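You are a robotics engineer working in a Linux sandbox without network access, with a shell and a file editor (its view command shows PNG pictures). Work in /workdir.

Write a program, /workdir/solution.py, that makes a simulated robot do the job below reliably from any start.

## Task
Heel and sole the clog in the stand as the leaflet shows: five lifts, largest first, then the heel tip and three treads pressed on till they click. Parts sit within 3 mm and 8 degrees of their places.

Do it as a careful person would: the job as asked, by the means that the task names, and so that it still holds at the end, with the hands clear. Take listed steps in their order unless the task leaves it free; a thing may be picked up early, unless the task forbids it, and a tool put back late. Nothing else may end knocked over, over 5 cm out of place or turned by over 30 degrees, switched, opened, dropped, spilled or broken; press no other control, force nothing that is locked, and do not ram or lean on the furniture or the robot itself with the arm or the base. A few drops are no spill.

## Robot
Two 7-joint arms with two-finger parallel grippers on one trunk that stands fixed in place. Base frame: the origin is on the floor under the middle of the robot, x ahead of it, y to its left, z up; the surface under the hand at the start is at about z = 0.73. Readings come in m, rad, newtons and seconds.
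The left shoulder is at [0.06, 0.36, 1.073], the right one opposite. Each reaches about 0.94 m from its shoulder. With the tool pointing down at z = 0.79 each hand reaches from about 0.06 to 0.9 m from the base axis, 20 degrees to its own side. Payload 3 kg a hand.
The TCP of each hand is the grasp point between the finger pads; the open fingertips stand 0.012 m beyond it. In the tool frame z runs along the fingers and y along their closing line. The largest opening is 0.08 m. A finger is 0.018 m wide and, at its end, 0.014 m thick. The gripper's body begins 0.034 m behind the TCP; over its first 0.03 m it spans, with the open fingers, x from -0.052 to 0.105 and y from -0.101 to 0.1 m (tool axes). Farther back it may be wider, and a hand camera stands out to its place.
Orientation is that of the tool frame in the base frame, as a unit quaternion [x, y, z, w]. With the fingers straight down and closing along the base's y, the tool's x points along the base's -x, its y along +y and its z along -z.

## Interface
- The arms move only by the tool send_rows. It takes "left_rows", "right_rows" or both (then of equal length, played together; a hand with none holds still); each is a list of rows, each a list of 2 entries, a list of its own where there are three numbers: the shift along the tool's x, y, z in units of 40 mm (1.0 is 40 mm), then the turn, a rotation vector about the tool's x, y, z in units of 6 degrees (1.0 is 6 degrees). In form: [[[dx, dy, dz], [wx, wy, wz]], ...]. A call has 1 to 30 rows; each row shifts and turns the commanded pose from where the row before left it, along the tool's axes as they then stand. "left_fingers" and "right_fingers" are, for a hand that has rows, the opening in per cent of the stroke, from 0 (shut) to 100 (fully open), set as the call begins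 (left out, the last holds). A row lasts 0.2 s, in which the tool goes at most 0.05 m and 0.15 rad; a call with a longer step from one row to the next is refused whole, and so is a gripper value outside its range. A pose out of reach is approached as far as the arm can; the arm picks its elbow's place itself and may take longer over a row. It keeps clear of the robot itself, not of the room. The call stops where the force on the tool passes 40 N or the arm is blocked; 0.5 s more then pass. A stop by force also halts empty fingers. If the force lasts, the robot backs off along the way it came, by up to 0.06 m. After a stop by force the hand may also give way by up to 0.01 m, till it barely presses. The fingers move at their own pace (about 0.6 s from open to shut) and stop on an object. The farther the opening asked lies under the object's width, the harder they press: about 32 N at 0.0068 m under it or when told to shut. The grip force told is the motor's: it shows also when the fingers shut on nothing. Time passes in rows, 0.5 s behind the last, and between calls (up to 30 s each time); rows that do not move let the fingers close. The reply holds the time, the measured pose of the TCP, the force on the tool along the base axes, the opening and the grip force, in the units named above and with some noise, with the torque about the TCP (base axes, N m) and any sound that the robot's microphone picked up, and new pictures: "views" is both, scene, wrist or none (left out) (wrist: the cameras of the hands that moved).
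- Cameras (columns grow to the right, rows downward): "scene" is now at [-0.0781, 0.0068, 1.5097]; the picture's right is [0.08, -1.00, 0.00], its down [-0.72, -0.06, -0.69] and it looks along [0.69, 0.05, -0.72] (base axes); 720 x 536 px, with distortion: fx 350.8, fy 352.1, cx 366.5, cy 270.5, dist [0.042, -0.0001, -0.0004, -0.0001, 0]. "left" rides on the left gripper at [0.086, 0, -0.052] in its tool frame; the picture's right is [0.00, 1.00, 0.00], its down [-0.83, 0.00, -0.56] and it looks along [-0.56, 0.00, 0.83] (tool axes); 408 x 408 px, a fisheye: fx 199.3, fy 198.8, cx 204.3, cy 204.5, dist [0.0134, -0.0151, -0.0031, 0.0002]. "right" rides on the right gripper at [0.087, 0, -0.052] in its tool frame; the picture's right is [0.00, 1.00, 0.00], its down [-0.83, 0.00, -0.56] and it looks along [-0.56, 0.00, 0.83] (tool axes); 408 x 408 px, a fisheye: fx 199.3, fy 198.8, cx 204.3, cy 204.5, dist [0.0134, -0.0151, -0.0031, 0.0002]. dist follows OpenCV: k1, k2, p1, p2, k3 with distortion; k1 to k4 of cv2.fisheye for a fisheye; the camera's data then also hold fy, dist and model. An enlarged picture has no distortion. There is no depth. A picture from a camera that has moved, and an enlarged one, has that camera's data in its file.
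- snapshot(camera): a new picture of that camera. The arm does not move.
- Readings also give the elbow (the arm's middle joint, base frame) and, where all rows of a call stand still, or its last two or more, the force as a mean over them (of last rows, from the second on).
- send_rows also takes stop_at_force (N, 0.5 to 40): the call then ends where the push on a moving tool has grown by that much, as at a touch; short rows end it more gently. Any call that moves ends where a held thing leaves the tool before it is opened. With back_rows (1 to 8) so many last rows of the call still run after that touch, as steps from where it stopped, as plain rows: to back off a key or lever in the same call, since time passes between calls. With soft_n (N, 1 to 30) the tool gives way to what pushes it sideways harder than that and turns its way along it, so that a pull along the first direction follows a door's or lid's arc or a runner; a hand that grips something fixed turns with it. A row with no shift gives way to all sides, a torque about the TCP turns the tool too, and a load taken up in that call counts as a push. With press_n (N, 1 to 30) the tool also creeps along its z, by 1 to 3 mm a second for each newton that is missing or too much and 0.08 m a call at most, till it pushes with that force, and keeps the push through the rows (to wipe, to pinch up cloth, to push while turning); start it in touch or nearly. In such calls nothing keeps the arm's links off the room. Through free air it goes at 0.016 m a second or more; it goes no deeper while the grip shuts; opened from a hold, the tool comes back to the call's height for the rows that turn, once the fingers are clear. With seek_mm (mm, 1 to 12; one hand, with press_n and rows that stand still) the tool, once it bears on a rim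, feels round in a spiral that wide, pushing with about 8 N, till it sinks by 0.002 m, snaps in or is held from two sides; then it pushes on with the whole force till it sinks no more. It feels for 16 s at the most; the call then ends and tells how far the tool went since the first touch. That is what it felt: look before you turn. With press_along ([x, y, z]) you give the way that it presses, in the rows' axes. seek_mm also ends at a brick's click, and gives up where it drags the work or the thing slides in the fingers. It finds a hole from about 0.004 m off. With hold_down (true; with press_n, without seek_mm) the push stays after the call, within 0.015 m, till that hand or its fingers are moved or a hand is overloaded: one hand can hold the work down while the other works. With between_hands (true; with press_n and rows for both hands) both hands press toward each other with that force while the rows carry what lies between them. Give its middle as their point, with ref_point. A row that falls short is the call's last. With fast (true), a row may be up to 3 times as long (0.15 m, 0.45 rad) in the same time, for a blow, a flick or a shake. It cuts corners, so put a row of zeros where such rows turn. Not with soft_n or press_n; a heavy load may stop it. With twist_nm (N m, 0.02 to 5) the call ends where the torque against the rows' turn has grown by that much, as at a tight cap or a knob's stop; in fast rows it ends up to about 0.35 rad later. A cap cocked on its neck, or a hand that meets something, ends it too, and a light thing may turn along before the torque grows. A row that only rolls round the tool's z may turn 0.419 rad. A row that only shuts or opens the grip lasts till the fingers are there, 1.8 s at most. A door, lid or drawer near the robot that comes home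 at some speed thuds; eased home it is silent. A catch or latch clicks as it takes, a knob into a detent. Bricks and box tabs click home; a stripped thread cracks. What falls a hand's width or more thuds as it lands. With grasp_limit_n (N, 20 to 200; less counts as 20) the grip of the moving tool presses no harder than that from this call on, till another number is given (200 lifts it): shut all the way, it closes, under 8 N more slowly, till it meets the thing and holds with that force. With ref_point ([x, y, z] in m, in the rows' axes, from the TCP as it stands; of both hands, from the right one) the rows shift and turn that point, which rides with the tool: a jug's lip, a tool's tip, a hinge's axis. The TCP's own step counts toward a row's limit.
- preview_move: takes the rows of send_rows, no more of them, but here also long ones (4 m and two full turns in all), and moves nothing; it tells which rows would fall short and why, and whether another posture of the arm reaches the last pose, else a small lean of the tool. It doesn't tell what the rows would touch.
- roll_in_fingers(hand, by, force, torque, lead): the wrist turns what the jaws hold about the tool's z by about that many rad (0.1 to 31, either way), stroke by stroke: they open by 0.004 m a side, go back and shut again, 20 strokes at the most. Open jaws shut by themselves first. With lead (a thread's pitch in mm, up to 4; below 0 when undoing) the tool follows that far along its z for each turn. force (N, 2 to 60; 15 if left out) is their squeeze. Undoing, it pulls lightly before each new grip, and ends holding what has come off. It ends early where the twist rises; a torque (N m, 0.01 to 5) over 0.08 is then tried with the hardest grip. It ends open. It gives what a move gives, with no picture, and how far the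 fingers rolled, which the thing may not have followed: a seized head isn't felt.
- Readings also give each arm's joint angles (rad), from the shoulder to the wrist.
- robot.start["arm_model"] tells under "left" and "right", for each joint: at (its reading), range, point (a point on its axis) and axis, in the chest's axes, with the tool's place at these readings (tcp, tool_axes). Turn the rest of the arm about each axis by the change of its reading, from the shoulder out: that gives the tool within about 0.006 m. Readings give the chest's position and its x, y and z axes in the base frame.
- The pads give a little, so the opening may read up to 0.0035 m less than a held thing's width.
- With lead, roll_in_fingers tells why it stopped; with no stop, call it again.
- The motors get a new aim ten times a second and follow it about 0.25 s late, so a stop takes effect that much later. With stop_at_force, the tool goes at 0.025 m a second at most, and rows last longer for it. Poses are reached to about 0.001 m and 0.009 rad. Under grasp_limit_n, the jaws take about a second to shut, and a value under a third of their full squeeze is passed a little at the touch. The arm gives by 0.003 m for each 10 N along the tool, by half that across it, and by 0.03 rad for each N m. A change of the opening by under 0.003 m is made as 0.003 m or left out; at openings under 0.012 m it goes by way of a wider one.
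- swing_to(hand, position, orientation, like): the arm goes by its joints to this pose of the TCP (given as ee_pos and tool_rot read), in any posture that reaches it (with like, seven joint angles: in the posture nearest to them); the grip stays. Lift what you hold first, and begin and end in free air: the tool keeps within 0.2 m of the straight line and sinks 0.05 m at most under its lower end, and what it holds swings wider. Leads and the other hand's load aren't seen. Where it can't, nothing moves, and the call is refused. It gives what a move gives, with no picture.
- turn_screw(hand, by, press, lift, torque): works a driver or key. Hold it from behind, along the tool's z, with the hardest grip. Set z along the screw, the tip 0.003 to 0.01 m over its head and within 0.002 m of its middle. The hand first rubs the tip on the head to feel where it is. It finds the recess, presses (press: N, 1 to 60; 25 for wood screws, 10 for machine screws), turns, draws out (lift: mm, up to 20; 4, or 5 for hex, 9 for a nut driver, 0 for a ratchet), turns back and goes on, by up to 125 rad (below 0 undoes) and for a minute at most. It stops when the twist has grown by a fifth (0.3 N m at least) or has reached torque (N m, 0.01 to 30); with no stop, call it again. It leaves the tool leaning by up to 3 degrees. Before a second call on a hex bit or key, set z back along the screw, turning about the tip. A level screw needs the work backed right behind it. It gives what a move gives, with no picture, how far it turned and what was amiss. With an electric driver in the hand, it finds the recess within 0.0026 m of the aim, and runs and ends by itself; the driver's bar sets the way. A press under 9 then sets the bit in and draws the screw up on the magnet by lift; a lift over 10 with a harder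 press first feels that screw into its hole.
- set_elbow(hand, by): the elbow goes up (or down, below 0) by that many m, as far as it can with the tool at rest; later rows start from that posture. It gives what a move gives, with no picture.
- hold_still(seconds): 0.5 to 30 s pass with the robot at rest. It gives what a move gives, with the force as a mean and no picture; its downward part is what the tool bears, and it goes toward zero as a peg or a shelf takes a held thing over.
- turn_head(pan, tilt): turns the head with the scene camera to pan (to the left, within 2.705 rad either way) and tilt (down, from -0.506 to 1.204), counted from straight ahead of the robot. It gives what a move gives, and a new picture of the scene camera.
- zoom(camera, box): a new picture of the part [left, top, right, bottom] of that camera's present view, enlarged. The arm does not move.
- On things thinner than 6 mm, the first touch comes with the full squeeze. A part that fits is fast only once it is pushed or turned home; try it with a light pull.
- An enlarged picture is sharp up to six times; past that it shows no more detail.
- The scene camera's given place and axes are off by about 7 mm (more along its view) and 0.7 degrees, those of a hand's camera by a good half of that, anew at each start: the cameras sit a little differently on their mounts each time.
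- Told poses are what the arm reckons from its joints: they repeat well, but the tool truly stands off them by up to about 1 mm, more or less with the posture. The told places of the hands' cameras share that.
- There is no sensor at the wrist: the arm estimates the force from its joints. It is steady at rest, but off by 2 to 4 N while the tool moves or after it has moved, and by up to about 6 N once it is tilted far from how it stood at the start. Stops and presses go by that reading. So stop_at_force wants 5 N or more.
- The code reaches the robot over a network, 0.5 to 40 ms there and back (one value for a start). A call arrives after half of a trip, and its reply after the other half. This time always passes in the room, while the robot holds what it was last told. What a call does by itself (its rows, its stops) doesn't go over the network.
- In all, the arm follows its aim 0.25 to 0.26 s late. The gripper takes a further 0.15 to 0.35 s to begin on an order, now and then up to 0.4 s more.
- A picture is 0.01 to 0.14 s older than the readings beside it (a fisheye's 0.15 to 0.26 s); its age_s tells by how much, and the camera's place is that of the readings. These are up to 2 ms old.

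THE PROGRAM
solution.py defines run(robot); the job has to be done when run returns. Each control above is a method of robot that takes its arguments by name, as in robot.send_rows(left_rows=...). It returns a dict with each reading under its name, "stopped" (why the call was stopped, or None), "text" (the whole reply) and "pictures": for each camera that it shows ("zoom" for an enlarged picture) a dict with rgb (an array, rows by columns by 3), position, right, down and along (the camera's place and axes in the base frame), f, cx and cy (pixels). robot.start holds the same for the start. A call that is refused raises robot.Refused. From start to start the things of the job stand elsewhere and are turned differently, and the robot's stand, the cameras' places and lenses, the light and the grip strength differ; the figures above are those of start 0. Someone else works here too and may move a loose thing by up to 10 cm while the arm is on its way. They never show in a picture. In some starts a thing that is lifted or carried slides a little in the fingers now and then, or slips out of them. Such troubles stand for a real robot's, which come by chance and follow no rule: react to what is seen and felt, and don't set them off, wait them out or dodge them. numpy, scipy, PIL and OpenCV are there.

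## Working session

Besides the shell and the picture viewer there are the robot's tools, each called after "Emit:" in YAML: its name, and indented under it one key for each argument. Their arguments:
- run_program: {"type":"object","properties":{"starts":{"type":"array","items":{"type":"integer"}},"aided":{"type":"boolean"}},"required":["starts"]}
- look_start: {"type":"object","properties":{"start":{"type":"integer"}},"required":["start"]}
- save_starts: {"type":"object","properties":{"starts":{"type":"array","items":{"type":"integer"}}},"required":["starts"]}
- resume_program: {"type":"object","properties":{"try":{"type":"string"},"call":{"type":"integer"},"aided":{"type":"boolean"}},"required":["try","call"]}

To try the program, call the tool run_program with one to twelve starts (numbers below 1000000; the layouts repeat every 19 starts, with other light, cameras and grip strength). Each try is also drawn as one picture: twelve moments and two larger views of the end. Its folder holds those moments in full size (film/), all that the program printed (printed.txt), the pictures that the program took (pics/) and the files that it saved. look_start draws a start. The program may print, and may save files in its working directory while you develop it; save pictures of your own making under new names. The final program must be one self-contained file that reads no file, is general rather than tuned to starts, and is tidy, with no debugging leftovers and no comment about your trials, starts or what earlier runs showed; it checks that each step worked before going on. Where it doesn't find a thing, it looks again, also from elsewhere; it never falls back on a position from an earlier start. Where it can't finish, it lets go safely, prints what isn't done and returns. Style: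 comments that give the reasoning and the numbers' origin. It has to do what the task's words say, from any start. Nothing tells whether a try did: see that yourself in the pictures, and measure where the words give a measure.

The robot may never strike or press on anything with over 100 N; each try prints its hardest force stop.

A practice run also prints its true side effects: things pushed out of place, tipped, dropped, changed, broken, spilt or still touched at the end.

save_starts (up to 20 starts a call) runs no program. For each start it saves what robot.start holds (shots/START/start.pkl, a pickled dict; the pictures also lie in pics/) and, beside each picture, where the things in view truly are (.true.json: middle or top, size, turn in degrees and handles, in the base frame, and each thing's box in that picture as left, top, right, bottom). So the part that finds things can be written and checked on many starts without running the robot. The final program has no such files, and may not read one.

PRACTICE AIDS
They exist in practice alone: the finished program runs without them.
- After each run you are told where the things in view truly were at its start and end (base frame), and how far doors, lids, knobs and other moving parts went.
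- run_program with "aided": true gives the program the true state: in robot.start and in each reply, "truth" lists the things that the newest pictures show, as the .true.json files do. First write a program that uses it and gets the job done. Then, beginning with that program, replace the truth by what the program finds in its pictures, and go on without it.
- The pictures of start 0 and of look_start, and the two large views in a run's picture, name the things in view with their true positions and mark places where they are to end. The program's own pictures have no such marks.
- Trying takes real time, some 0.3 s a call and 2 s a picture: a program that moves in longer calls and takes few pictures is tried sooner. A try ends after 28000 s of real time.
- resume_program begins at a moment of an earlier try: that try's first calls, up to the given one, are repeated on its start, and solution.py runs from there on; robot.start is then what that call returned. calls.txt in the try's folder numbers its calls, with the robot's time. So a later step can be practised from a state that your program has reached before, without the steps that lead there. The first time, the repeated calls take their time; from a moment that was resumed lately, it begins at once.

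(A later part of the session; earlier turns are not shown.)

```bash
cd /workdir && ls -la . src dev runs | head -100 && wc -l src/*.py && cat src/a_geometry.py src/b_shapes.py
```

```text
.:
total 84
drwxr-xr-x  9 agent agent  4096 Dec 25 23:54 .
drwxr-xr-x 22 root  root   4096 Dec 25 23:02 ..
drwxr-xr-x  2 agent agent  4096 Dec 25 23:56 __pycache__
drwxr-xr-x  2 agent agent  4096 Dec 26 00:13 dev
drwxr-xr-x  2 agent agent  4096 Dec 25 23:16 pics
drwxr-xr-x 22 agent agent  4096 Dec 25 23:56 runs
drwxr-xr-x 21 agent agent  4096 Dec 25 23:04 shots
-rw-r--r--  1 agent agent 44535 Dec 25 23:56 solution.py
drwxr-xr-x  2 agent agent  4096 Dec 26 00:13 src
drwxr-xr-x  3 agent agent  4096 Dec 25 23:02 start0

dev:
total 176
drwxr-xr-x 2 agent agent  4096 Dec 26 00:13 .
drwxr-xr-x 9 agent agent  4096 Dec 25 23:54 ..
-rw-r--r-- 1 agent agent  2811 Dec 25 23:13 base.py
-rwxr-xr-x 1 agent agent   232 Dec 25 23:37 build.sh
-rw-r--r-- 1 agent agent   708 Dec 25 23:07 e1.py
-rw-r--r-- 1 agent agent  1055 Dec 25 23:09 e2.py
-rw-r--r-- 1 agent agent  1433 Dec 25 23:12 e3.py
-rw-r--r-- 1 agent agent  2899 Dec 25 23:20 e4.py
-rw-r--r-- 1 agent agent  1788 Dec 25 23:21 e5.py
-rw-r--r-- 1 agent agent  1904 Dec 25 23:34 e6.py
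-rw-r--r-- 1 agent agent  1276 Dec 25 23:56 e7.py
-rw-r--r-- 1 agent agent  1192 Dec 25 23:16 g1.py
-rw-r--r-- 1 agent agent  1096 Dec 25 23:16 g2.py
-rw-r--r-- 1 agent agent   936 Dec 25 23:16 g3.py
-rw-r--r-- 1 agent agent  2443 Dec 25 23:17 g4.py
-rw-r--r-- 1 agent agent  1698 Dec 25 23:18 g5.py
-rw-r--r-- 1 agent agent  1497 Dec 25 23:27 g6.py
-rw-r--r-- 1 agent agent  1931 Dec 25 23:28 g7.py
-rw-r--r-- 1 agent agent   720 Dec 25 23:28 g8.py
-rw-r--r-- 1 agent agent  4299 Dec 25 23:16 geo.py
-rw-r--r-- 1 agent agent  3863 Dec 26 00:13 lib.py
-rw-r--r-- 1 agent agent   609 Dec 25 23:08 mont.py
-rw-r--r-- 1 agent agent  1607 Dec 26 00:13 rec.py
-rw-r--r-- 1 agent agent  1218 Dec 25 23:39 t1.py
-rw-r--r-- 1 agent agent  1288 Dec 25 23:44 t2.py
-rw-r--r-- 1 agent agent   354 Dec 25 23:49 t3.py
-rw-r--r-- 1 agent agent  1703 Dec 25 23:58 t4.py
-rw-r--r-- 1 agent agent   997 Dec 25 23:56 t5.py
-rw-r--r-- 1 agent agent  1304 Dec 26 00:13 t6.py
-rw-r--r-- 1 agent agent 54209 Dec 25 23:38 truth.json

runs:
total 88
drwxr-xr-x 22 agent agent 4096 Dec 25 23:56 .
drwxr-xr-x  9 agent agent 4096 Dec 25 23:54 ..
drwxr-xr-x  3 agent agent 4096 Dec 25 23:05 002_start1
drwxr-xr-x  4 agent agent 4096 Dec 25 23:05 003_start0
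drwxr-xr-x  4 agent agent 4096 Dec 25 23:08 004_start0
drwxr-xr-x  4 agent agent 4096 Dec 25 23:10 005_start0
drwxr-xr-x  4 agent agent 4096 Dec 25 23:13 006_start0
drwxr-xr-x  4 agent agent 4096 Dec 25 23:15 007_start0
drwxr-xr-x  4 agent agent 4096 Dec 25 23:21 008_start0
drwxr-xr-x  4 agent agent 4096 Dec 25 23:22 009_start0
drwxr-xr-x  4 agent agent 4096 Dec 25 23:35 010_start0
drwxr-xr-x  4 agent agent 4096 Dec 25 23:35 010_start1
drwxr-xr-x  4 agent agent 4096 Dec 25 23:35 010_start10
drwxr-xr-x  4 agent agent 4096 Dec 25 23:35 010_start11
drwxr-xr-x  4 agent agent 4096 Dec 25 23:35 010_start14
drwxr-xr-x  4 agent agent 4096 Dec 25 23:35 010_start17
drwxr-xr-x  4 agent agent 4096 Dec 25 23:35 010_start2
drwxr-xr-x  4 agent agent 4096 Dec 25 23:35 010_start3
drwxr-xr-x  4 agent agent 4096 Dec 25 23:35 010_start7
drwxr-xr-x  4 agent agent 4096 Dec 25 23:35 010_start8
drwxr-xr-x  4 agent agent 4096 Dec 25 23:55 011_start14
drwxr-xr-x  4 agent agent 4096 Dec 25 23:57 012_start14

src:
total 92
drwxr-xr-x 2 agent agent  4096 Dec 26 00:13 .
drwxr-xr-x 9 agent agent  4096 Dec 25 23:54 ..
-rw-r--r-- 1 agent agent  4376 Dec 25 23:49 a_geometry.py
-rw-r--r-- 1 agent agent 13402 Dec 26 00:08 b_shapes.py
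-rw-r--r-- 1 agent agent 14334 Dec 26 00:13 c_vision.py
-rw-r--r-- 1 agent agent  6976 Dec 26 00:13 d_arm.py
-rw-r--r-- 1 agent agent 15404 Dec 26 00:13 e_bench.py
-rw-r--r-- 1 agent agent 17375 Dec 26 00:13 f_job.py
  121 src/a_geometry.py
  260 src/b_shapes.py
  283 src/c_vision.py
  143 src/d_arm.py
  287 src/e_bench.py
  361 src/f_job.py
 1455 total
"""Heel and sole a clog: five lifts over the two heel pins, then heel tip and treads pressed home.

Lengths are in mm and angles in degrees; metres appear only in the calls to the robot.

The holes clear the pins by 0.4 mm, while a hand camera is mounted several mm off. So each hand
camera is first calibrated against its own finger pads and the clog. Every thing is then located
by fitting the contour of its measured shape to the edges in a picture, and a held part and its
place on the clog are measured by the same camera just before they are joined.
"""
import itertools

import cv2
import numpy as np
from numpy.lib.stride_tricks import sliding_window_view
from scipy.optimize import linear_sum_assignment
from scipy.spatial import ConvexHull
from scipy.spatial.transform import Rotation

UP = np.array([0.0, 0.0, 1.0])
inverse = np.linalg.inv


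class Trouble(Exception):
    """A step did not work."""


# ---------------------------------------------------------------------------------------------
# Poses (4 x 4 matrices) and convex solids
# ---------------------------------------------------------------------------------------------

def pose(x=0.0, y=0.0, z=0.0, about_x=0.0, about_y=0.0, yaw=0.0):
    """A shift and a turn; the three angles are a rotation vector."""
    matrix = np.eye(4)
    matrix[:3, :3] = cv2.Rodrigues(np.radians([about_x, about_y, yaw], dtype=float))[0]
    matrix[:3, 3] = x, y, z
    return matrix


def difference(start, end):
    """The six numbers for which start @ pose(*numbers) is end."""
    step = inverse(start) @ end
    return np.r_[step[:3, 3], Rotation.from_matrix(step[:3, :3]).as_rotvec(degrees=True)]


def apart(first, second):
    """Distance and angle between two poses."""
    step = difference(first, second)
    return np.linalg.norm(step[:3]), np.linalg.norm(step[3:])


def apply(matrix, points):
    return np.asarray(points, float) @ matrix[:3, :3].T + matrix[:3, 3]


def unit(vectors):
    return vectors / (np.linalg.norm(vectors, axis=-1, keepdims=True) + 1e-12)


def wrap(angle):
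    return (angle + 180.0) % 360.0 - 180.0


def yaw_of(matrix):
    """Heading of a pose, taken from its y axis, which a leaning hand keeps level."""
    forward = np.cross(matrix[:3, 1], UP) * np.sign(matrix[2, 2])
    return np.degrees(np.arctan2(forward[1], forward[0]))


def tilt_of(matrix):
    return np.degrees(np.arccos(min(1.0, abs(matrix[2, 2]))))


def at_height(matrix, z):
    return pose(z=z - matrix[2, 3]) @ matrix


def hand_down(x, y, z, yaw, lean=0.0):
    """A tool pose with the fingers down and the camera toward yaw; lean lifts the camera."""
    return pose(x, y, z, yaw=yaw) @ pose(about_x=180) @ pose(about_y=lean)


def box(xs, ys, zs):
    return np.array(list(itertools.product(xs, ys, zs)), float)


class Solid:
    """The convex hull of some points."""

    def __init__(self, corners):
        hull = ConvexHull(corners)
        self.corners = hull.points[hull.vertices]
        self.planes = np.unique(hull.equations.round(4), axis=0)

    def hides(self, eye, points, margin):
        """Which points lie in or behind the solid, grown by margin, as seen from eye."""
        at_eye = self.planes[:, :3] @ eye + self.planes[:, 3] - margin
        at_end = points @ self.planes[:, :3].T + self.planes[:, 3] - margin
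        fall = at_eye - at_end
        crossing = at_eye / np.where(abs(fall) < 1e-9, 1e-9, fall)
        enter = np.where(fall > -1e-9, crossing, 0.0).max(axis=1)
        leave = np.where(fall > -1e-9, 1.0, crossing).min(axis=1)
        return np.maximum(enter, 0.0) < np.minimum(leave, 1.0)

    def top(self, where, places):
        """Height of the solid, set at where, over some places (x, y); 0 beside it."""
        planes = self.planes @ inverse(where)
        rising = np.where(abs(planes[:, 2]) < 1e-4, 1e-4, planes[:, 2])
        heights = -(places @ planes[:, :2].T + planes[:, 3]) / rising
        top = heights[:, rising > 0].min(axis=1)
        return np.where(top >= heights[:, rising < 0].max(axis=1), top, 0.0)


def hidden(eye, points, blockers):
    """Which points are hidden from eye by any of the blockers: (solid, its pose, margin)."""
    result = np.zeros(len(points), bool)
    for solid, where, margin in blockers:
        back = inverse(where)
        result |= solid.hides(apply(back, eye), apply(back, points), margin)
    return result


# ---------------------------------------------------------------------------------------------
# The kit and the hand, as measured in enlarged pictures. A shape's contour(eye) gives points
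# and tangents, in the shape's own frame, along which an eye sees edges.
# ---------------------------------------------------------------------------------------------

TABLE_Z = 730.0                     # given, roughly; the height of the clog then corrects it
MAT_THICK = 6.0
THICK = 10.0                        # of every part
SEAT_Z, SOLE_Z = 40.0, 90.0         # heel seat and forepart over the mat
PIN_TOP, STUD_TOP = 96.0, 95.0
PINS_X = (-96.0, -78.0)             # the clog's x runs from its middle toward the toe
HEEL_X = -89.0                      # centre of the round back of every lift
STUDS = ((28.0, 13.0), (62.0, 17.0), (96.0, 8.0))       # x and half spacing of each pair
HOLE_RADIUS, PIN_RADIUS, PIN_END_RADIUS = 2.87, 2.46, 1.29

FINGER_TIP = 12.0                   # given: the fingertips stand this far beyond the TCP
PALM = 34.0                         # given: the gripper's body begins this far behind it
STROKE = 80.0


def circle(centre, radius, degrees):
    """Points and tangents of a level arc."""
    out = np.c_[np.cos(np.radians(degrees)), np.sin(np.radians(degrees)), np.zeros(len(degrees))]
    return np.asarray(centre) + radius * out, np.cross(UP, out)


def segment(start, end, count):
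    start, end = np.asarray(start, float), np.asarray(end, float)
    return np.linspace(start, end, count), np.tile(unit(end - start), (count, 1))


def join(pieces):
    return tuple(np.concatenate(column) for column in zip(*pieces))


def rounded_outline(arcs, spacing=1.6):
    """Points and tangents round a chain of arcs (x, y, radius, from, to) joined by straights."""
    curves = []
    for x, y, radius, start, end in arcs:
        count = max(2, int(np.radians(end - start) * radius / spacing) + 1)
        curves.append(circle((x, y, 0), radius, np.linspace(start, end, count)))
    pieces = []
    for curve, following in zip(curves, curves[1:] + curves[:1]):
        start, end = curve[0][-1], following[0][0]
        points, tangents = segment(start, end, int(np.linalg.norm(end - start) / spacing) + 1)
        pieces += [curve, (points[1:-1], tangents[1:-1])]
    return join(pieces)


def grazing_normal(points, tangents, eye):
    """The outward surface normal at which the line of sight just grazes an edge."""
    normal = unit(np.cross(tangents, eye - points))
    return normal * np.sign(np.sum(normal * np.cross(tangents, UP), axis=1))[:, None]


class Part:
    """A flat part. Its frame lies on its underside, with x toward the toe once it is mounted."""

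    def __init__(self, name, arcs, height, bevel, holes, seat, grips):
        self.name, self.height, self.bevel = name, height, bevel
        self.holes = holes                      # x of the holes that go right through
        self.seat = seat                        # its pose on the clog
        self.grips = grips                      # (x of the TCP, yaw of the hand) for mounting it
        self.rim, self.tangents = rounded_outline(arcs)
        self.outward = np.cross(self.tangents, UP)
        self.middle = (self.rim.min(axis=0) + self.rim.max(axis=0)) / 2
        moments = cv2.moments(self.rim[:, :2].astype(np.float32))
        self.centroid = np.array([moments["m10"] / moments["m00"], 0.0, 0.0])
        self.radius = np.linalg.norm(self.rim, axis=1).max()
        self.plane_z = height
        self.solid = Solid(np.r_[self.rim[::2], self.rim[::2] + height * UP])

    def contour(self, eye):
        # The silhouette runs along the foot of the sides that face the eye, along the top of
        # the others, and straight up where the two meet.
        facing = np.sum((eye - self.rim) * self.outward, axis=1) > 0
        core = self.rim - self.bevel * self.outward
        core[:, 2] = np.where(facing, self.bevel, self.height - self.bevel)
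        pieces = [(core + self.bevel * grazing_normal(core, self.tangents, eye), self.tangents)]
        for index in np.flatnonzero(facing != np.roll(facing, 1)):
            sight = unit((eye - self.rim[index]) * [1, 1, 0])
            side = np.cross(sight, UP)
            side *= np.sign(side @ self.outward[index])
            foot = self.rim[np.argmax(self.rim @ side)] if abs(side @ self.outward[index]) > 0.9 \
                else self.rim[index]
            slant = np.linalg.norm((eye - foot)[:2]) / np.linalg.norm(eye - foot)
            if slant > 0.4:
                pieces.append(segment(foot + 2.5 * UP, foot + (self.height - 2.5) * UP, 4))
        for x in self.holes:
            pieces.append(circle((x, 0, self.height), HOLE_RADIUS, np.arange(0, 360, 30)))
        return join(pieces)


def heel_part(name, layer):
    """Lifts and tip are D-shaped, share their flat front and lose 2 mm of radius per layer."""
    radius, front, bevel = 28.95 - 2 * layer, 25.9, 0.6
    arcs = [(0, 0, radius, 90, 270), (front - bevel, bevel - radius, bevel, 270, 360),
            (front - bevel, radius - bevel, bevel, 0, 90)]
    holes = [x - HEEL_X for x in PINS_X] if layer < 5 else []
    # Across, the 18 mm pads just lie on the straight sides; lengthwise they take both ends.
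    grips = [(8.0, 0), (8.0, 180), ((front - radius) / 2, 90), ((front - radius) / 2, 270)]
    seat = pose(HEEL_X, 0, SEAT_Z + layer * THICK)
    return Part(name, arcs, 9.95, bevel, holes, seat, grips)


def tread(name, x, rear_width, front_width, yaws):
    """Treads are trapezoids, 30 mm long, with round corners and their sockets half way along."""
    corner = 3.0
    slope = np.arctan2(rear_width - front_width, 60.0)
    inner_x = 15.0 - corner
    middle = (rear_width + front_width) / 4 - corner / np.cos(slope)
    rear, front, angle = middle + inner_x * np.tan(slope), middle - inner_x * np.tan(slope), np.degrees(slope)
    arcs = [(inner_x, front, corner, 0, 90 - angle), (-inner_x, rear, corner, 90 - angle, 180),
            (-inner_x, -rear, corner, 180, 270 + angle), (inner_x, -front, corner, 270 + angle, 360)]
    return Part(name, arcs, 9.5, 0.85, [], pose(x, 0, SOLE_Z), [(0.0, yaw) for yaw in yaws])


HEEL_PARTS = [heel_part(name, layer) for layer, name in enumerate(
    ["largest lift", "large lift", "medium lift", "small lift", "smallest lift", "heel tip"])]
# The leaflet puts the treads on in one step. The two that taper strongly are held by their
# parallel ends, so they go first, while there is still room for a finger between them.
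TREADS = [tread("toe plate", STUDS[2][0], 49.9, 28.0, (90, 270)),
          tread("ball tread", STUDS[0][0], 46.0, 58.1, (90, 270)),
          tread("front tread", STUDS[1][0], 58.0, 52.0, (0, 180))]
PARTS = HEEL_PARTS + TREADS


class Clog:
    """The clog as it lies in its stand. Its frame is on the mat, under its middle."""

    # x, half width and height of the upturned face; a 2 mm chamfer runs along its sides.
    STATIONS = np.array([
        (-120, 6.7, 40), (-112.3, 18.8, 40), (-102, 26, 40), (-88, 29.1, 40), (-61, 28.1, 40),
        (-45.2, 27.1, 45.8), (-27.2, 28.1, 61.7), (-3, 33.4, 86.1), (11.8, 36.1, 90),
        (44.3, 39, 90), (74.1, 36.3, 90), (97.7, 28.2, 90), (112, 18, 90), (120, 6.1, 90)], float)
    plane_z = (SEAT_Z + SOLE_Z) / 2
    radius = 125.0

    def __init__(self):
        corners = np.r_[self.STATIONS * [1, -1, 1], self.STATIONS[::-1]]
        pieces = []
        for start, end in zip(corners, np.roll(corners, -1, axis=0)):
            count = max(3, int(np.linalg.norm(end - start) / 3.5))
            points, tangents = segment(start, end, count + 2)
            pieces.append((points[1:-1], tangents[1:-1]))
        self.rim, self.tangents = join(pieces)
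        self.shoulder = self.rim + 2.0 * (np.sign(self.rim) * [0, 1, 0] - UP)
        self.outward = unit(np.cross(self.tangents, UP))
        self.posts = [(x, 0.0, SEAT_Z, PIN_TOP) for x in PINS_X]
        self.posts += [(x, side * y, SOLE_Z, STUD_TOP) for x, y in STUDS for side in (-1, 1)]
        self.pins = [Solid(box((x - 2.5, x + 2.5), (y - 2.5, y + 2.5), (foot, top))) for x, y, foot, top in self.posts]
        self.body = [self.slab(self.STATIONS[first:last]) for first, last in ((0, 5), (4, 7), (6, 9), (8, 14))]
        # The stand: foot plate, heel rest with its stops, toe rest with its stops; then the strap.
        self.stand = [Solid(box((-135, 135), (-45, 45), (0, 9))),
                      Solid(box((-128, -68), (-38, 38), (0, 36))),
                      Solid(box((76, 128), (-45, 45), (0, 78))),
                      Solid(box((15, 76), (-45, 45), (30, 80)))]

    @staticmethod
    def slab(stations):
        top = np.r_[stations, stations * [1, -1, 1]]
        return Solid(np.r_[top, top - 18 * UP])

    def contour(self, eye):
        # The sides that face the eye end among straps and stops, so only the others are used.
        far = np.sum(unit(eye - self.rim) * self.outward, axis=1) < 0.03
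        normal = grazing_normal(self.rim, self.tangents, eye)
        outer = np.sum((self.shoulder - self.rim) * normal, axis=1) > 0
        pieces = [(np.where(outer[:, None], self.shoulder, self.rim)[far], self.tangents[far])]
        for x, y, foot, top in self.posts:
            pieces.append(circle((x, y, top), PIN_END_RADIUS, np.arange(0, 360, 45)))
            side = PIN_RADIUS * unit(np.cross(eye - [x, y, 0], UP))
            count = 14 if foot == SEAT_Z else 2
            for flank in (side, -side):
                pieces.append(segment(flank + [x, y, foot + 1], flank + [x, y, top - 2.5], count))
        points, tangents = join(pieces)
        seen = ~hidden(eye, points, [(solid, np.eye(4), -0.7) for solid in self.body[2:]])
        return points[seen], tangents[seen]


class FinishedClog:
    """The sample that stands on the mat: the same clog, right way up."""

    plane_z, radius = 55.0, 125.0

    def __init__(self, clog):
        def footbed(face):
            x, y, z = face.T
            return np.c_[x, y + 2 * np.sign(y), SOLE_Z + THICK - z + np.interp(x, (-55, -10, 110), (15.7, 22, 24))]

        off_strap = abs(clog.rim[:, 0] - 45) > 33
        self.rim, self.tangents = footbed(clog.rim[off_strap]), clog.tangents[off_strap] * [1, 1, -1]
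        self.body = [Solid(box((12, 78), (-44, 44), (0, 85)))]
        for stations in (clog.STATIONS[:7], clog.STATIONS[6:9], clog.STATIONS[10:]):
            top = footbed(np.r_[stations, stations * [1, -1, 1]])
            self.body.append(Solid(np.r_[top, top * [1, 1, 0]]))

    def contour(self, eye):
        far = np.sum(unit(eye - self.rim) * np.cross(self.tangents, UP), axis=1) < 0.2
        far &= ~hidden(eye, self.rim, [(self.body[0], np.eye(4), -3)])
        return self.rim[far], self.tangents[far]


class Mat:
    """The work mat. Its frame is in the middle of its top, with x across it."""

    half = np.array([130.0, 360.0])

    def __init__(self):
        corners = np.array([(1, -1, 0), (1, 1, 0), (-1, 1, 0), (-1, -1, 0)]) * np.r_[self.half, 0]
        self.rim, self.tangents = join([segment(start, end, int(np.linalg.norm(end - start) / 8))
                                        for start, end in zip(corners, np.roll(corners, -1, axis=0))])

    def contour(self, eye):
        facing = np.sum((eye - self.rim) * np.cross(self.tangents, UP), axis=1) > 0
        return self.rim - MAT_THICK * np.outer(facing, UP), self.tangents

    def beyond(self, where, points):
        """How far points lie outside the mat; below 0 on it."""
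        return (abs(apply(inverse(where), points)[:, :2]) - self.half).max(axis=1)


CLOG, MAT = Clog(), Mat()
SAMPLE = FinishedClog(CLOG)


def pad_edges(opening):
    """Straight edges of the black pads and their white backing, in the tool frame."""
    edges = [((7, 1.5, 11.42), (7, 7.5, 11.42)), ((-9, 1.5, -5.12), (-9, 6.5, -5.12)),
             ((9, 9.4, 8), (9, 9.4, -4)), ((9, 14.35, 8), (9, 14.35, -4)),
             ((7, 8.5, -5.12), (-7, 8.5, -5.12))]
    shift = np.array([0, opening / 2, 0])
    return join([segment((start + shift) * [1, side, 1], (end + shift) * [1, side, 1], 6)
                 for start, end in edges for side in (-1, 1)])


PAD = Solid(box((-9, 9), (0, 14.5), (-5.5, FINGER_TIP)))
FINGER = Solid(np.r_[box((-9, 9), (8, 16), (-5,)), box((-11, 11), (14, 27), (-22, -PALM))])
HAND_BODY = Solid(box((-20, 20), (-101, 101), (-PALM, -100)))


def filled(xs, ys, zs, spacing):
    """Points all through a box."""
    return box(*(np.linspace(*ends, int(abs(ends[1] - ends[0]) / step) + 2) for ends, step in zip((xs, ys, zs), spacing)))


FINGER_POINTS = np.r_[filled((-9, 9), (0, 14.5), (FINGER_TIP, -5), (3, 3, 10)),
                      filled((-11, 11), (5, 27), (-14, -PALM), (4, 4, 12))]
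HAND_POINTS = np.r_[filled((-20, 20), (-101, 101), (-PALM, -100), (7, 7, 25)),      # the gripper's body
                    filled((-52, 110), (-17, 17), (-44, -100), (7, 7, 25)),         # the camera and its bracket
                    filled((-50, 50), (-50, 50), (-100, -260), (12, 12, 50)),       # the wrist
                    circle((0, 0, -105), 95, np.arange(0, 360, 8))[0]]              # and a knob on it


def hand_blockers(tool, opening):
    """What hides things from the hand's own camera."""
    jaws = [tool @ pose(yaw=yaw) @ pose(y=opening / 2) for yaw in (0, 180)]
    return [(solid, jaw, 0.8) for jaw in jaws for solid in (PAD, FINGER)] + [(HAND_BODY, tool, 1.0)]
```

```bash
cd /workdir && cat src/c_vision.py src/d_arm.py
```

```text
# ---------------------------------------------------------------------------------------------
# Pictures, and fitting shapes to them
# ---------------------------------------------------------------------------------------------

def camera_pose(picture):
    matrix = np.eye(4)
    axes = np.array([picture["right"], picture["down"], picture["along"]], float).T
    matrix[:3, :3] = Rotation.from_matrix(axes).as_matrix()
    matrix[:3, 3] = 1000 * np.asarray(picture["position"], float)
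    return matrix


def project(lens, camera, points):
    """Pixels of points, for a pinhole, radially distorting or fisheye lens."""
    local = apply(inverse(camera), points)
    sideways = np.hypot(local[:, 0], local[:, 1]) + 1e-9
    if lens.get("model") == "fisheye":
        angle = np.minimum(np.arctan2(sideways, local[:, 2]), 1.5)
        radius = angle * np.polyval(np.r_[lens["dist"][::-1], 1], angle ** 2)
    else:
        radius = np.minimum(sideways / np.maximum(local[:, 2], 1e-3), 5.0)
        if lens.get("model") == "radial":
            radius = radius * (1 + lens["dist"][0] * radius ** 2)
    focal = [lens["f"], lens.get("fy", lens["f"])]
    return local[:, :2] * (radius / sideways)[:, None] * focal + [lens["cx"], lens["cy"]]


def sample(image, pixels):
    return cv2.remap(image, pixels.astype(np.float32), None, cv2.INTER_LINEAR,
                     borderMode=cv2.BORDER_REPLICATE)


def plane_grid(frame, xs, ys, z=0.0):
    """Points of a level grid in a frame, indexed [x, y]."""
    grid = np.stack(np.meshgrid(xs, ys, [z], indexing="ij"), axis=-1)[:, :, 0]
    return apply(frame, grid.reshape(-1, 3))


class View:
    """A picture and where it was taken from. A hand's view follows that hand's calibration."""

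    def __init__(self, picture, arm=None):
        self.lens, self.arm, self.told = picture, arm, camera_pose(picture)
        self.blockers = []
        if arm:
            # The camera's axes are told ten times finer than the tool's quaternion.
            self.tool = self.told @ inverse(arm.told_mount)
            self.tool[:3, 3] = arm.tool[:3, 3]
            self.opening = arm.opening
            self.blockers = hand_blockers(self.tool, arm.opening)
        lab = cv2.cvtColor(np.asarray(picture["rgb"], np.float32) / 255, cv2.COLOR_RGB2Lab)
        self.lab = cv2.GaussianBlur(lab, (0, 0), 0.8)
        self.size = np.array(lab.shape[1::-1])
        # Most of any picture is plain, so its median gradient is its grain.
        self.grain = max(0.3, np.median(np.linalg.norm(self.lab[2:] - self.lab[:-2], axis=2)) / 2)

    @property
    def camera(self):
        return self.tool @ self.arm.mount if self.arm else self.told

    @property
    def eye(self):
        return self.camera[:3, 3]

    def project(self, points):
        return project(self.lens, self.camera, points)

    def scale(self, point):
        """Pixels per mm at a point."""
        sight = point - self.eye
        ends = self.project(np.array([point, point + unit(np.cross(self.camera[:3, 1], sight))]))
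        return max(0.05, np.linalg.norm(ends[1] - ends[0]))

    def sees(self, points, blockers=None):
        """Which points are in the picture and, if blockers are given, not hidden."""
        pixels = self.project(points)
        seen = np.all((pixels > 3) & (pixels < self.size - 4), axis=1)
        if self.lens.get("model") == "fisheye":             # its corners are black
            seen &= np.linalg.norm(pixels - self.size / 2, axis=1) < 0.51 * self.size[0]
        if blockers is not None:
            seen[seen] = ~hidden(self.eye, points[seen], self.blockers + list(blockers))
        return seen


class Edges:
    """The picture's edges next to a predicted contour: one search across each of its points."""

    def __init__(self, view, points, tangents, frame, reach):
        self.view, self.points = view, points
        placed = apply(frame, points)
        at = view.project(placed)
        along = unit(view.project(placed + 0.1 * tangents @ frame[:3, :3].T) - at)
        self.normals = along[:, ::-1] * [1, -1]
        self.scale = view.scale(placed.mean(axis=0))
        span = max(3, int(round(reach * self.scale)))
        steps = np.arange(-span - 1, span + 2)
        lines = at[:, None] + steps[:, None] * self.normals[:, None]
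        profile = np.mean([sample(view.lab, lines + aside * along[:, None]) for aside in (-1, 0, 1)], axis=0)
        slope = np.linalg.norm(profile[:, 2:] - profile[:, :-2], axis=2) / 2
        before, here, after = slope[:, :-2], slope[:, 1:-1], slope[:, 2:]
        merit = here * ((here > before) & (here >= after)) * np.exp(-(steps[2:-2] / span) ** 2)
        best = (np.arange(len(points)), merit.argmax(axis=1))
        bend = np.minimum(before[best] - 2 * here[best] + after[best], -1e-6)
        offset = steps[2:-2][best[1]] + np.clip((before[best] - after[best]) / (2 * bend), -0.5, 0.5)
        self.found = at + offset[:, None] * self.normals
        self.weights = np.clip(merit[best] / view.grain / 3 - 0.5, 0, 1)
        # The shapes are known to about 0.15 mm, an edge is found to about 0.4 px.
        self.sigma = np.hypot(0.15 * self.scale, 0.4)
        self.tolerance = max(1.5, span / 3 / self.sigma)

    def misses(self, frame, camera):
        """How far the contour lies from the edges, in standard deviations."""
        at = project(self.view.lens, camera, apply(frame, self.points))
        return np.sum((at - self.found) * self.normals, axis=1) / self.sigma


def contour_edges(view, shape, where, reach, blockers):
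    """Edges for the visible contour of a shape, or None if next to nothing of it shows."""
    points, tangents = shape.contour(apply(inverse(where), view.eye))
    seen = view.sees(apply(where, points), blockers)
    return Edges(view, points[seen], tangents[seen], where, reach) if seen.sum() >= 15 else None


def adjust(misses, matches, sigmas, drift):
    """One robust Gauss-Newton step. The unknowns have already drifted from their prior values."""
    weights = np.concatenate([edges.weights for edges in matches])
    tolerance = np.concatenate([np.full(len(edges.weights), edges.tolerance) for edges in matches])
    start = misses(np.zeros(len(sigmas)))
    jacobian = np.array([(misses(step) - start) / 0.01 for step in 0.01 * np.eye(len(sigmas))]).T
    stiffness = 1 / np.square(sigmas)
    step = np.zeros(len(sigmas))
    for _ in range(8):
        # Neighbouring points err alike, so each counts as a third of a measurement.
        trust = weights / 3 / (1 + ((start + jacobian @ step) / tolerance) ** 2)
        step = -np.linalg.solve(jacobian.T @ (jacobian * trust[:, None]) + np.diag(stiffness),
                                jacobian.T @ (trust * start) + stiffness * drift)
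    return step


def agreement(matches, where):
    """The share of the visible contour that lies on an edge of the picture."""
    return float(np.mean(np.concatenate(
        [edges.weights / (1 + (edges.misses(where, edges.view.camera) / 2) ** 4) for edges in matches])))


def fit(shape, guess, views, sigmas, blockers=(), reaches=(3.0, 2.0, 1.2, 0.8)):
    """Refine a pose against the views. Returns the pose and its agreement, 0 to 1."""
    where = guess
    for reach in reaches:
        matches = [edges for view in views if (edges := contour_edges(view, shape, where, reach, blockers))]
        if not matches:
            return guess, 0.0

        def misses(step):
            moved = where @ pose(*step)
            return np.concatenate([edges.misses(moved, edges.view.camera) for edges in matches])

        where = where @ pose(*adjust(misses, matches, sigmas, difference(guess, where)))
    return where, agreement(matches, where)


def contrast(part, where, views, blockers):
    """The share of a part's border whose colour outside differs from that of the part's top."""
    differs = []
    for view in views:
        facing = np.sum((apply(inverse(where), view.eye) - part.rim) * part.outward, axis=1) > 0
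        inside = apply(where, part.rim - 2.5 * part.outward + part.height * UP)
        outside = apply(where, part.rim + 2.5 * part.outward + part.height * np.outer(~facing, UP))
        seen = view.sees(inside, blockers) & view.sees(outside, blockers)
        if seen.sum() >= 15:
            # Lightness counts half, as shadows change it.
            inner, outer = (sample(view.lab, view.project(points[seen])[None])[0] * [0.5, 1, 1]
                            for points in (inside, outside))
            spread, step = (np.linalg.norm(colours - np.median(inner, axis=0), axis=1) for colours in (inner, outer))
            differs.append(np.clip(step / (np.percentile(spread, 75) + 1.0) - 1, 0, 1))
    return float(np.mean(np.concatenate(differs))) if differs else 0.0


def fit_part(part, guess, views, sigmas, blockers=()):
    """Like fit, but the score also asks that the part stands out from what is round it."""
    where, score = fit(part, guess, views, sigmas, blockers)
    return where, score * contrast(part, where, views, blockers)


DIRECTIONS = 18


def edge_maps(view, frame, half, step, z, blockers):
    """For each direction, how well an edge runs that way on a plane seen in the view."""
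    axis = np.arange(-half, half + 1) * step
    points = plane_grid(frame, axis, axis, z)
    shape = (len(axis), len(axis))
    shrink = max(1.0, step * view.scale(frame[:3, 3]))
    source = view.lab if shrink < 1.5 else cv2.GaussianBlur(view.lab, (0, 0), 0.45 * shrink)
    flat = sample(source, view.project(points).reshape(*shape, 2))
    dx, dy = (cv2.Sobel(flat, -1, *order, scale=1 / 8) for order in ((0, 1), (1, 0)))
    xx, yy, xy = (dx * dx).sum(axis=2), (dy * dy).sum(axis=2), (dx * dy).sum(axis=2)
    unseen = ~view.sees(points, blockers).reshape(shape)
    floor = 1.0 + 2 * np.median(np.sqrt(xx + yy))
    maps = []
    for angle in np.arange(DIRECTIONS) * np.pi / DIRECTIONS:
        c, s = np.cos(angle), np.sin(angle)
        along = np.sqrt(abs(c * c * xx + 2 * c * s * xy + s * s * yy))
        across = np.sqrt(abs(s * s * xx - 2 * c * s * xy + c * c * yy))
        response = np.clip((across - along) / (across + floor), 0, 1).astype(np.float32)
        response = cv2.dilate(response, np.ones((3, 3), np.uint8))
        response[unseen] = 0.3                  # what is hidden speaks neither for nor against
        maps.append((255 * response).astype(np.uint8))
    return np.array(maps)


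def search(view, shapes, frame, radius, yaws, step, blockers=()):
    """Slide and turn the shapes' contours over the plane of frame, within radius of its origin.

    Returns the best (score, shape, pose) of each shape and yaw, best first."""
    shifts = int(np.ceil(radius / step))
    margin = int((max(shape.radius for shape in shapes) + 25) / step)
    plane_z = shapes[0].plane_z
    maps = edge_maps(view, frame, shifts + margin, step, plane_z, blockers)
    windows = sliding_window_view(maps, (2 * shifts + 1,) * 2, axis=(1, 2))
    eye = apply(inverse(frame), view.eye)

    def on_plane(points):
        return (eye + (points - eye) * ((eye[2] - plane_z) / (eye[2] - points[:, 2]))[:, None])[:, :2]

    results = []
    for shape, yaw in itertools.product(shapes, yaws):
        turn = pose(yaw=yaw)
        points, tangents = shape.contour(apply(turn.T, eye))
        flat = on_plane(apply(turn, points))
        heading = on_plane(apply(turn, points + 0.1 * tangents)) - flat
        direction = np.round(np.arctan2(heading[:, 1], heading[:, 0]) / np.pi * DIRECTIONS).astype(int)
        cells = np.clip(np.round(flat / step).astype(int) + margin, 0, 2 * margin)
        scores = windows[direction % DIRECTIONS, cells[:, 0], cells[:, 1]].sum(axis=0, dtype=np.uint32)
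        best = np.array(np.unravel_index(scores.argmax(), scores.shape))
        results.append((scores.max() / 255 / len(points), shape, frame @ pose(*(best - shifts) * step, yaw=yaw)))
    return sorted(results, key=lambda result: -result[0])


def calibrate(arm, views, clog, blockers):
    """Fit a hand camera's mount, and the clog with it, to views taken with open fingers.

    The pads tie the camera to the tool; the clog, seen from several sides, shows its tilt.
    Returns the clog's pose and its agreement."""
    sigmas = np.array([5, 5, 8, 0.7, 0.7, 0.7, 20, 20, 5, 0.15, 0.15, 5])
    guess = clog
    for reach in (8, 5, 3, 2, 1.2, 1.2):
        pads = [Edges(view, *pad_edges(view.opening), view.tool, min(reach, 1.5))
                for view in views if view.sees(apply(view.tool, pad_edges(view.opening)[0])).all()]
        rims = [edges for view in views if (edges := contour_edges(view, CLOG, clog, reach, blockers))]
        if not rims:
            return guess, 0.0

        def misses(step):
            mount, moved = arm.mount @ pose(*step[:6]), clog @ pose(*step[6:])
            return np.concatenate([edges.misses(edges.view.tool, edges.view.tool @ mount) for edges in pads]
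                                  + [edges.misses(moved, edges.view.tool @ mount) for edges in rims])

        step = adjust(misses, pads + rims, sigmas,
                      np.r_[difference(arm.told_mount, arm.mount), difference(guess, clog)])
        arm.mount, clog = arm.mount @ pose(*step[:6]), clog @ pose(*step[6:])
    return clog, agreement(rims, clog)


def find_pads(arm, views):
    """A first correction of a hand camera's mount: the shift that puts the pads on their edges."""
    points, tangents = pad_edges(views[0].opening)
    shifts = plane_grid(np.eye(4), *[np.arange(-12, 12.1, 0.75)] * 2)
    best = (-1.0, None)
    slopes = np.mean([np.square([cv2.Sobel(view.lab[:, :, 0], -1, *order) for order in ((1, 0), (0, 1))])
                      for view in views], axis=0) ** 0.25
    for depth in np.arange(-21, 21.1, 1.5):
        offsets = (shifts + depth * UP) @ arm.told_mount[:3, :3].T
        at = project(views[0].lens, arm.told_mount, (points - offsets[:, None]).reshape(-1, 3))
        at = at.reshape(len(offsets), -1, 2)
        level = abs(tangents[:, 1])             # edges along y run level in the picture
        contrast = level * (sample(slopes[1], at) - sample(slopes[0], at) / 2) + (1 - level) * sample(slopes[0], at)
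        scores = contrast.mean(axis=1)
        if scores.max() > best[0]:
            best = (scores.max(), offsets[scores.argmax()])
    arm.mount = pose(*best[1]) @ arm.told_mount


# ---------------------------------------------------------------------------------------------
# The arms
# ---------------------------------------------------------------------------------------------

ROW_MM, ROW_DEGREES, ROWS_PER_CALL = 40.0, 6.0, 30      # units and limit of send_rows
STILL = [[0.0, 0.0, 0.0], [0.0, 0.0, 0.0]]


class Arm:
    """One arm with its hand camera. It keeps track of the pose that it has been commanded to."""

    def __init__(self, robot, side):
        self.robot, self.side = robot, side
        self.outward = 1 if side == "left" else -1
        self.reading = robot.start
        self.lens = robot.start["pictures"][side]
        self.aim = self.tool
        self.clicked = False                    # set when a click is heard while this arm moves
        self.told_mount = inverse(self.tool) @ camera_pose(self.lens)
        self.mount = self.told_mount
        shoulder = np.add(robot.start["chest position"], robot.start["arm_model"][side]["point"][0])
        self.shoulder = 1000 * shoulder

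    @property
    def tool(self):
        matrix = np.eye(4)
        matrix[:3, :3] = Rotation.from_quat(self.reading[self.side + "_tool_rot"]).as_matrix()
        matrix[:3, 3] = 1000 * np.array(self.reading[self.side + "_ee_pos"])
        return matrix

    @property
    def opening(self):
        return 1000 * self.reading[self.side + "_grip_width"]

    def stretch(self, tool):
        """Distance from the shoulder to the wrist, which lies 207 mm up and 88 mm aside."""
        along = tool[:3, 2]
        offset = self.shoulder - (tool[:3, 3] - 207 * along)
        return np.linalg.norm(offset - 88 * unit(offset - (offset @ along) * along))

    def twist(self, tool):
        """The last joint's angle, counted from the middle of its range of 164 degrees each way."""
        bearing = np.degrees(np.arctan2(*(tool[:3, 3] - self.shoulder)[1::-1]))
        return wrap(self.outward * (yaw_of(tool) - 180 - bearing) + 45)

    def reaches(self, tool):
        # preview_move puts the limit at a stretch of 720 mm.
        return self.stretch(tool) < 703 and abs(self.twist(tool)) < 150

    def rows_through(self, poses, step, turn):
        rows, here = [], self.aim
        for there in poses:
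            shift, spin = np.split(difference(here, there), 2)
            count = int(np.ceil(max(np.linalg.norm(shift) / step, np.linalg.norm(spin) / turn, 1e-6)))
            for done in range(count):
                axes = pose(0, 0, 0, *spin * done / count)[:3, :3]
                rows.append([(shift @ axes / count / ROW_MM).tolist(), (spin / count / ROW_DEGREES).tolist()])
            here = there
        return rows

    def previews_well(self, *poses):
        """Whether the robot itself finds the poses in reach, one after the other."""
        path = self.turning_path(self.aim, poses[0], 90, 1000) + list(poses[1:])
        reply = self.robot.preview_move(**{self.side + "_rows": self.rows_through(path, 1000, 120)})
        return "fall short" not in reply["text"]

    def send(self, rows, opening=None, **options):
        if opening is not None:
            options[self.side + "_fingers"] = float(np.clip(100 * opening / STROKE, 0, 100))
        self.reading = self.robot.send_rows(**{self.side + "_rows": rows}, **options)
        self.clicked |= "snap" in str(self.reading.get("heard"))
        return self.reading

    def move(self, *poses, step=40.0, **options):
        """Go through the poses and come to rest. False if a force or a lost load stopped the arm."""
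        for _ in range(3):
            # Pictures are up to 0.26 s old, and the tool creeps for a second after its last row.
            rows = self.rows_through(poses, step, 7.5) + [STILL] * 4
            for first in range(0, len(rows), ROWS_PER_CALL):
                if self.send(rows[first:first + ROWS_PER_CALL], **options)["stopped"]:
                    self.aim = self.tool
                    return False
            distance, angle = apart(poses[-1], self.tool)
            if distance < 4.0 and angle < 2.0:
                # Friction leaves the tool a little off its aim; leaning the reckoned aim toward
                # the reading keeps it from drifting without copying that noise.
                self.aim = poses[-1] @ pose(*0.25 * difference(poses[-1], self.tool))
                return True
            self.aim, poses = self.tool, poses[-1:]
        raise Trouble(f"the {self.side} arm falls short of its goal")

    def feel(self, goal, step):
        """Move by short rows until something is touched. True if nothing was."""
        # The force reading is off by up to 4 N in motion.
        return self.move(goal, step=step, stop_at_force=8.0)

    def press(self, force):
        """Push straight down for a while."""
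        down = -self.tool[2, :3]
        self.send([STILL] * 10, press_n=force, press_along=down.tolist())
        self.aim = self.tool

    def settle(self, target):
        """Work off what friction has left between the tool and the target."""
        for _ in range(3):
            error = difference(self.tool, target)
            if np.linalg.norm(error[:3]) < 0.4 and np.linalg.norm(error[3:]) < 0.5:
                break
            self.move(self.aim @ pose(*0.8 * error))

    def grip(self, opening):
        self.send([STILL] * 6, opening)

    def look(self):
        return View(self.robot.snapshot(camera=self.side)["pictures"][self.side], self)

    def look_at(self, points, margin=8.0):
        """An enlarged view of the points and margin mm round them."""
        camera = self.tool @ self.mount
        pixels = project(self.lens, camera, points)
        size = self.lens["rgb"].shape[0]
        margin *= self.lens["f"] / np.linalg.norm(np.mean(points, axis=0) - camera[:3, 3])
        # Under a sixth of the picture shows no more detail; over two thirds it is too skewed.
        side = int(np.clip(np.ptp(pixels, axis=0).max() + 2 * margin, size / 6, size / 1.5))
        corner = np.clip((pixels.min(axis=0) + pixels.max(axis=0) - side) / 2, 0, size - side)
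        left, top = corner.astype(int).tolist()
        reply = self.robot.zoom(camera=self.side, box=[left, top, left + side, top + side])
        return View(reply["pictures"]["zoom"], self)

    def turning_path(self, start, end, turn=20.0, step=80.0):
        """Poses from start to end that take the last joint the way round that its range allows."""
        swing = self.outward * (self.twist(end) - self.twist(start))
        swing += wrap(yaw_of(end) - yaw_of(start) - swing)
        rest = difference(pose(yaw=swing) @ start, end)[3:]
        count = int(max(abs(swing) / turn, apart(start, end)[0] / step)) + 1
        poses = []
        for share in np.arange(1, count + 1) / count:
            between = pose(yaw=share * swing) @ start @ pose(0, 0, 0, *share * rest)
            between[:3, 3] = (1 - share) * start[:3, 3] + share * end[:3, 3]
            poses.append(between)
        return poses
```

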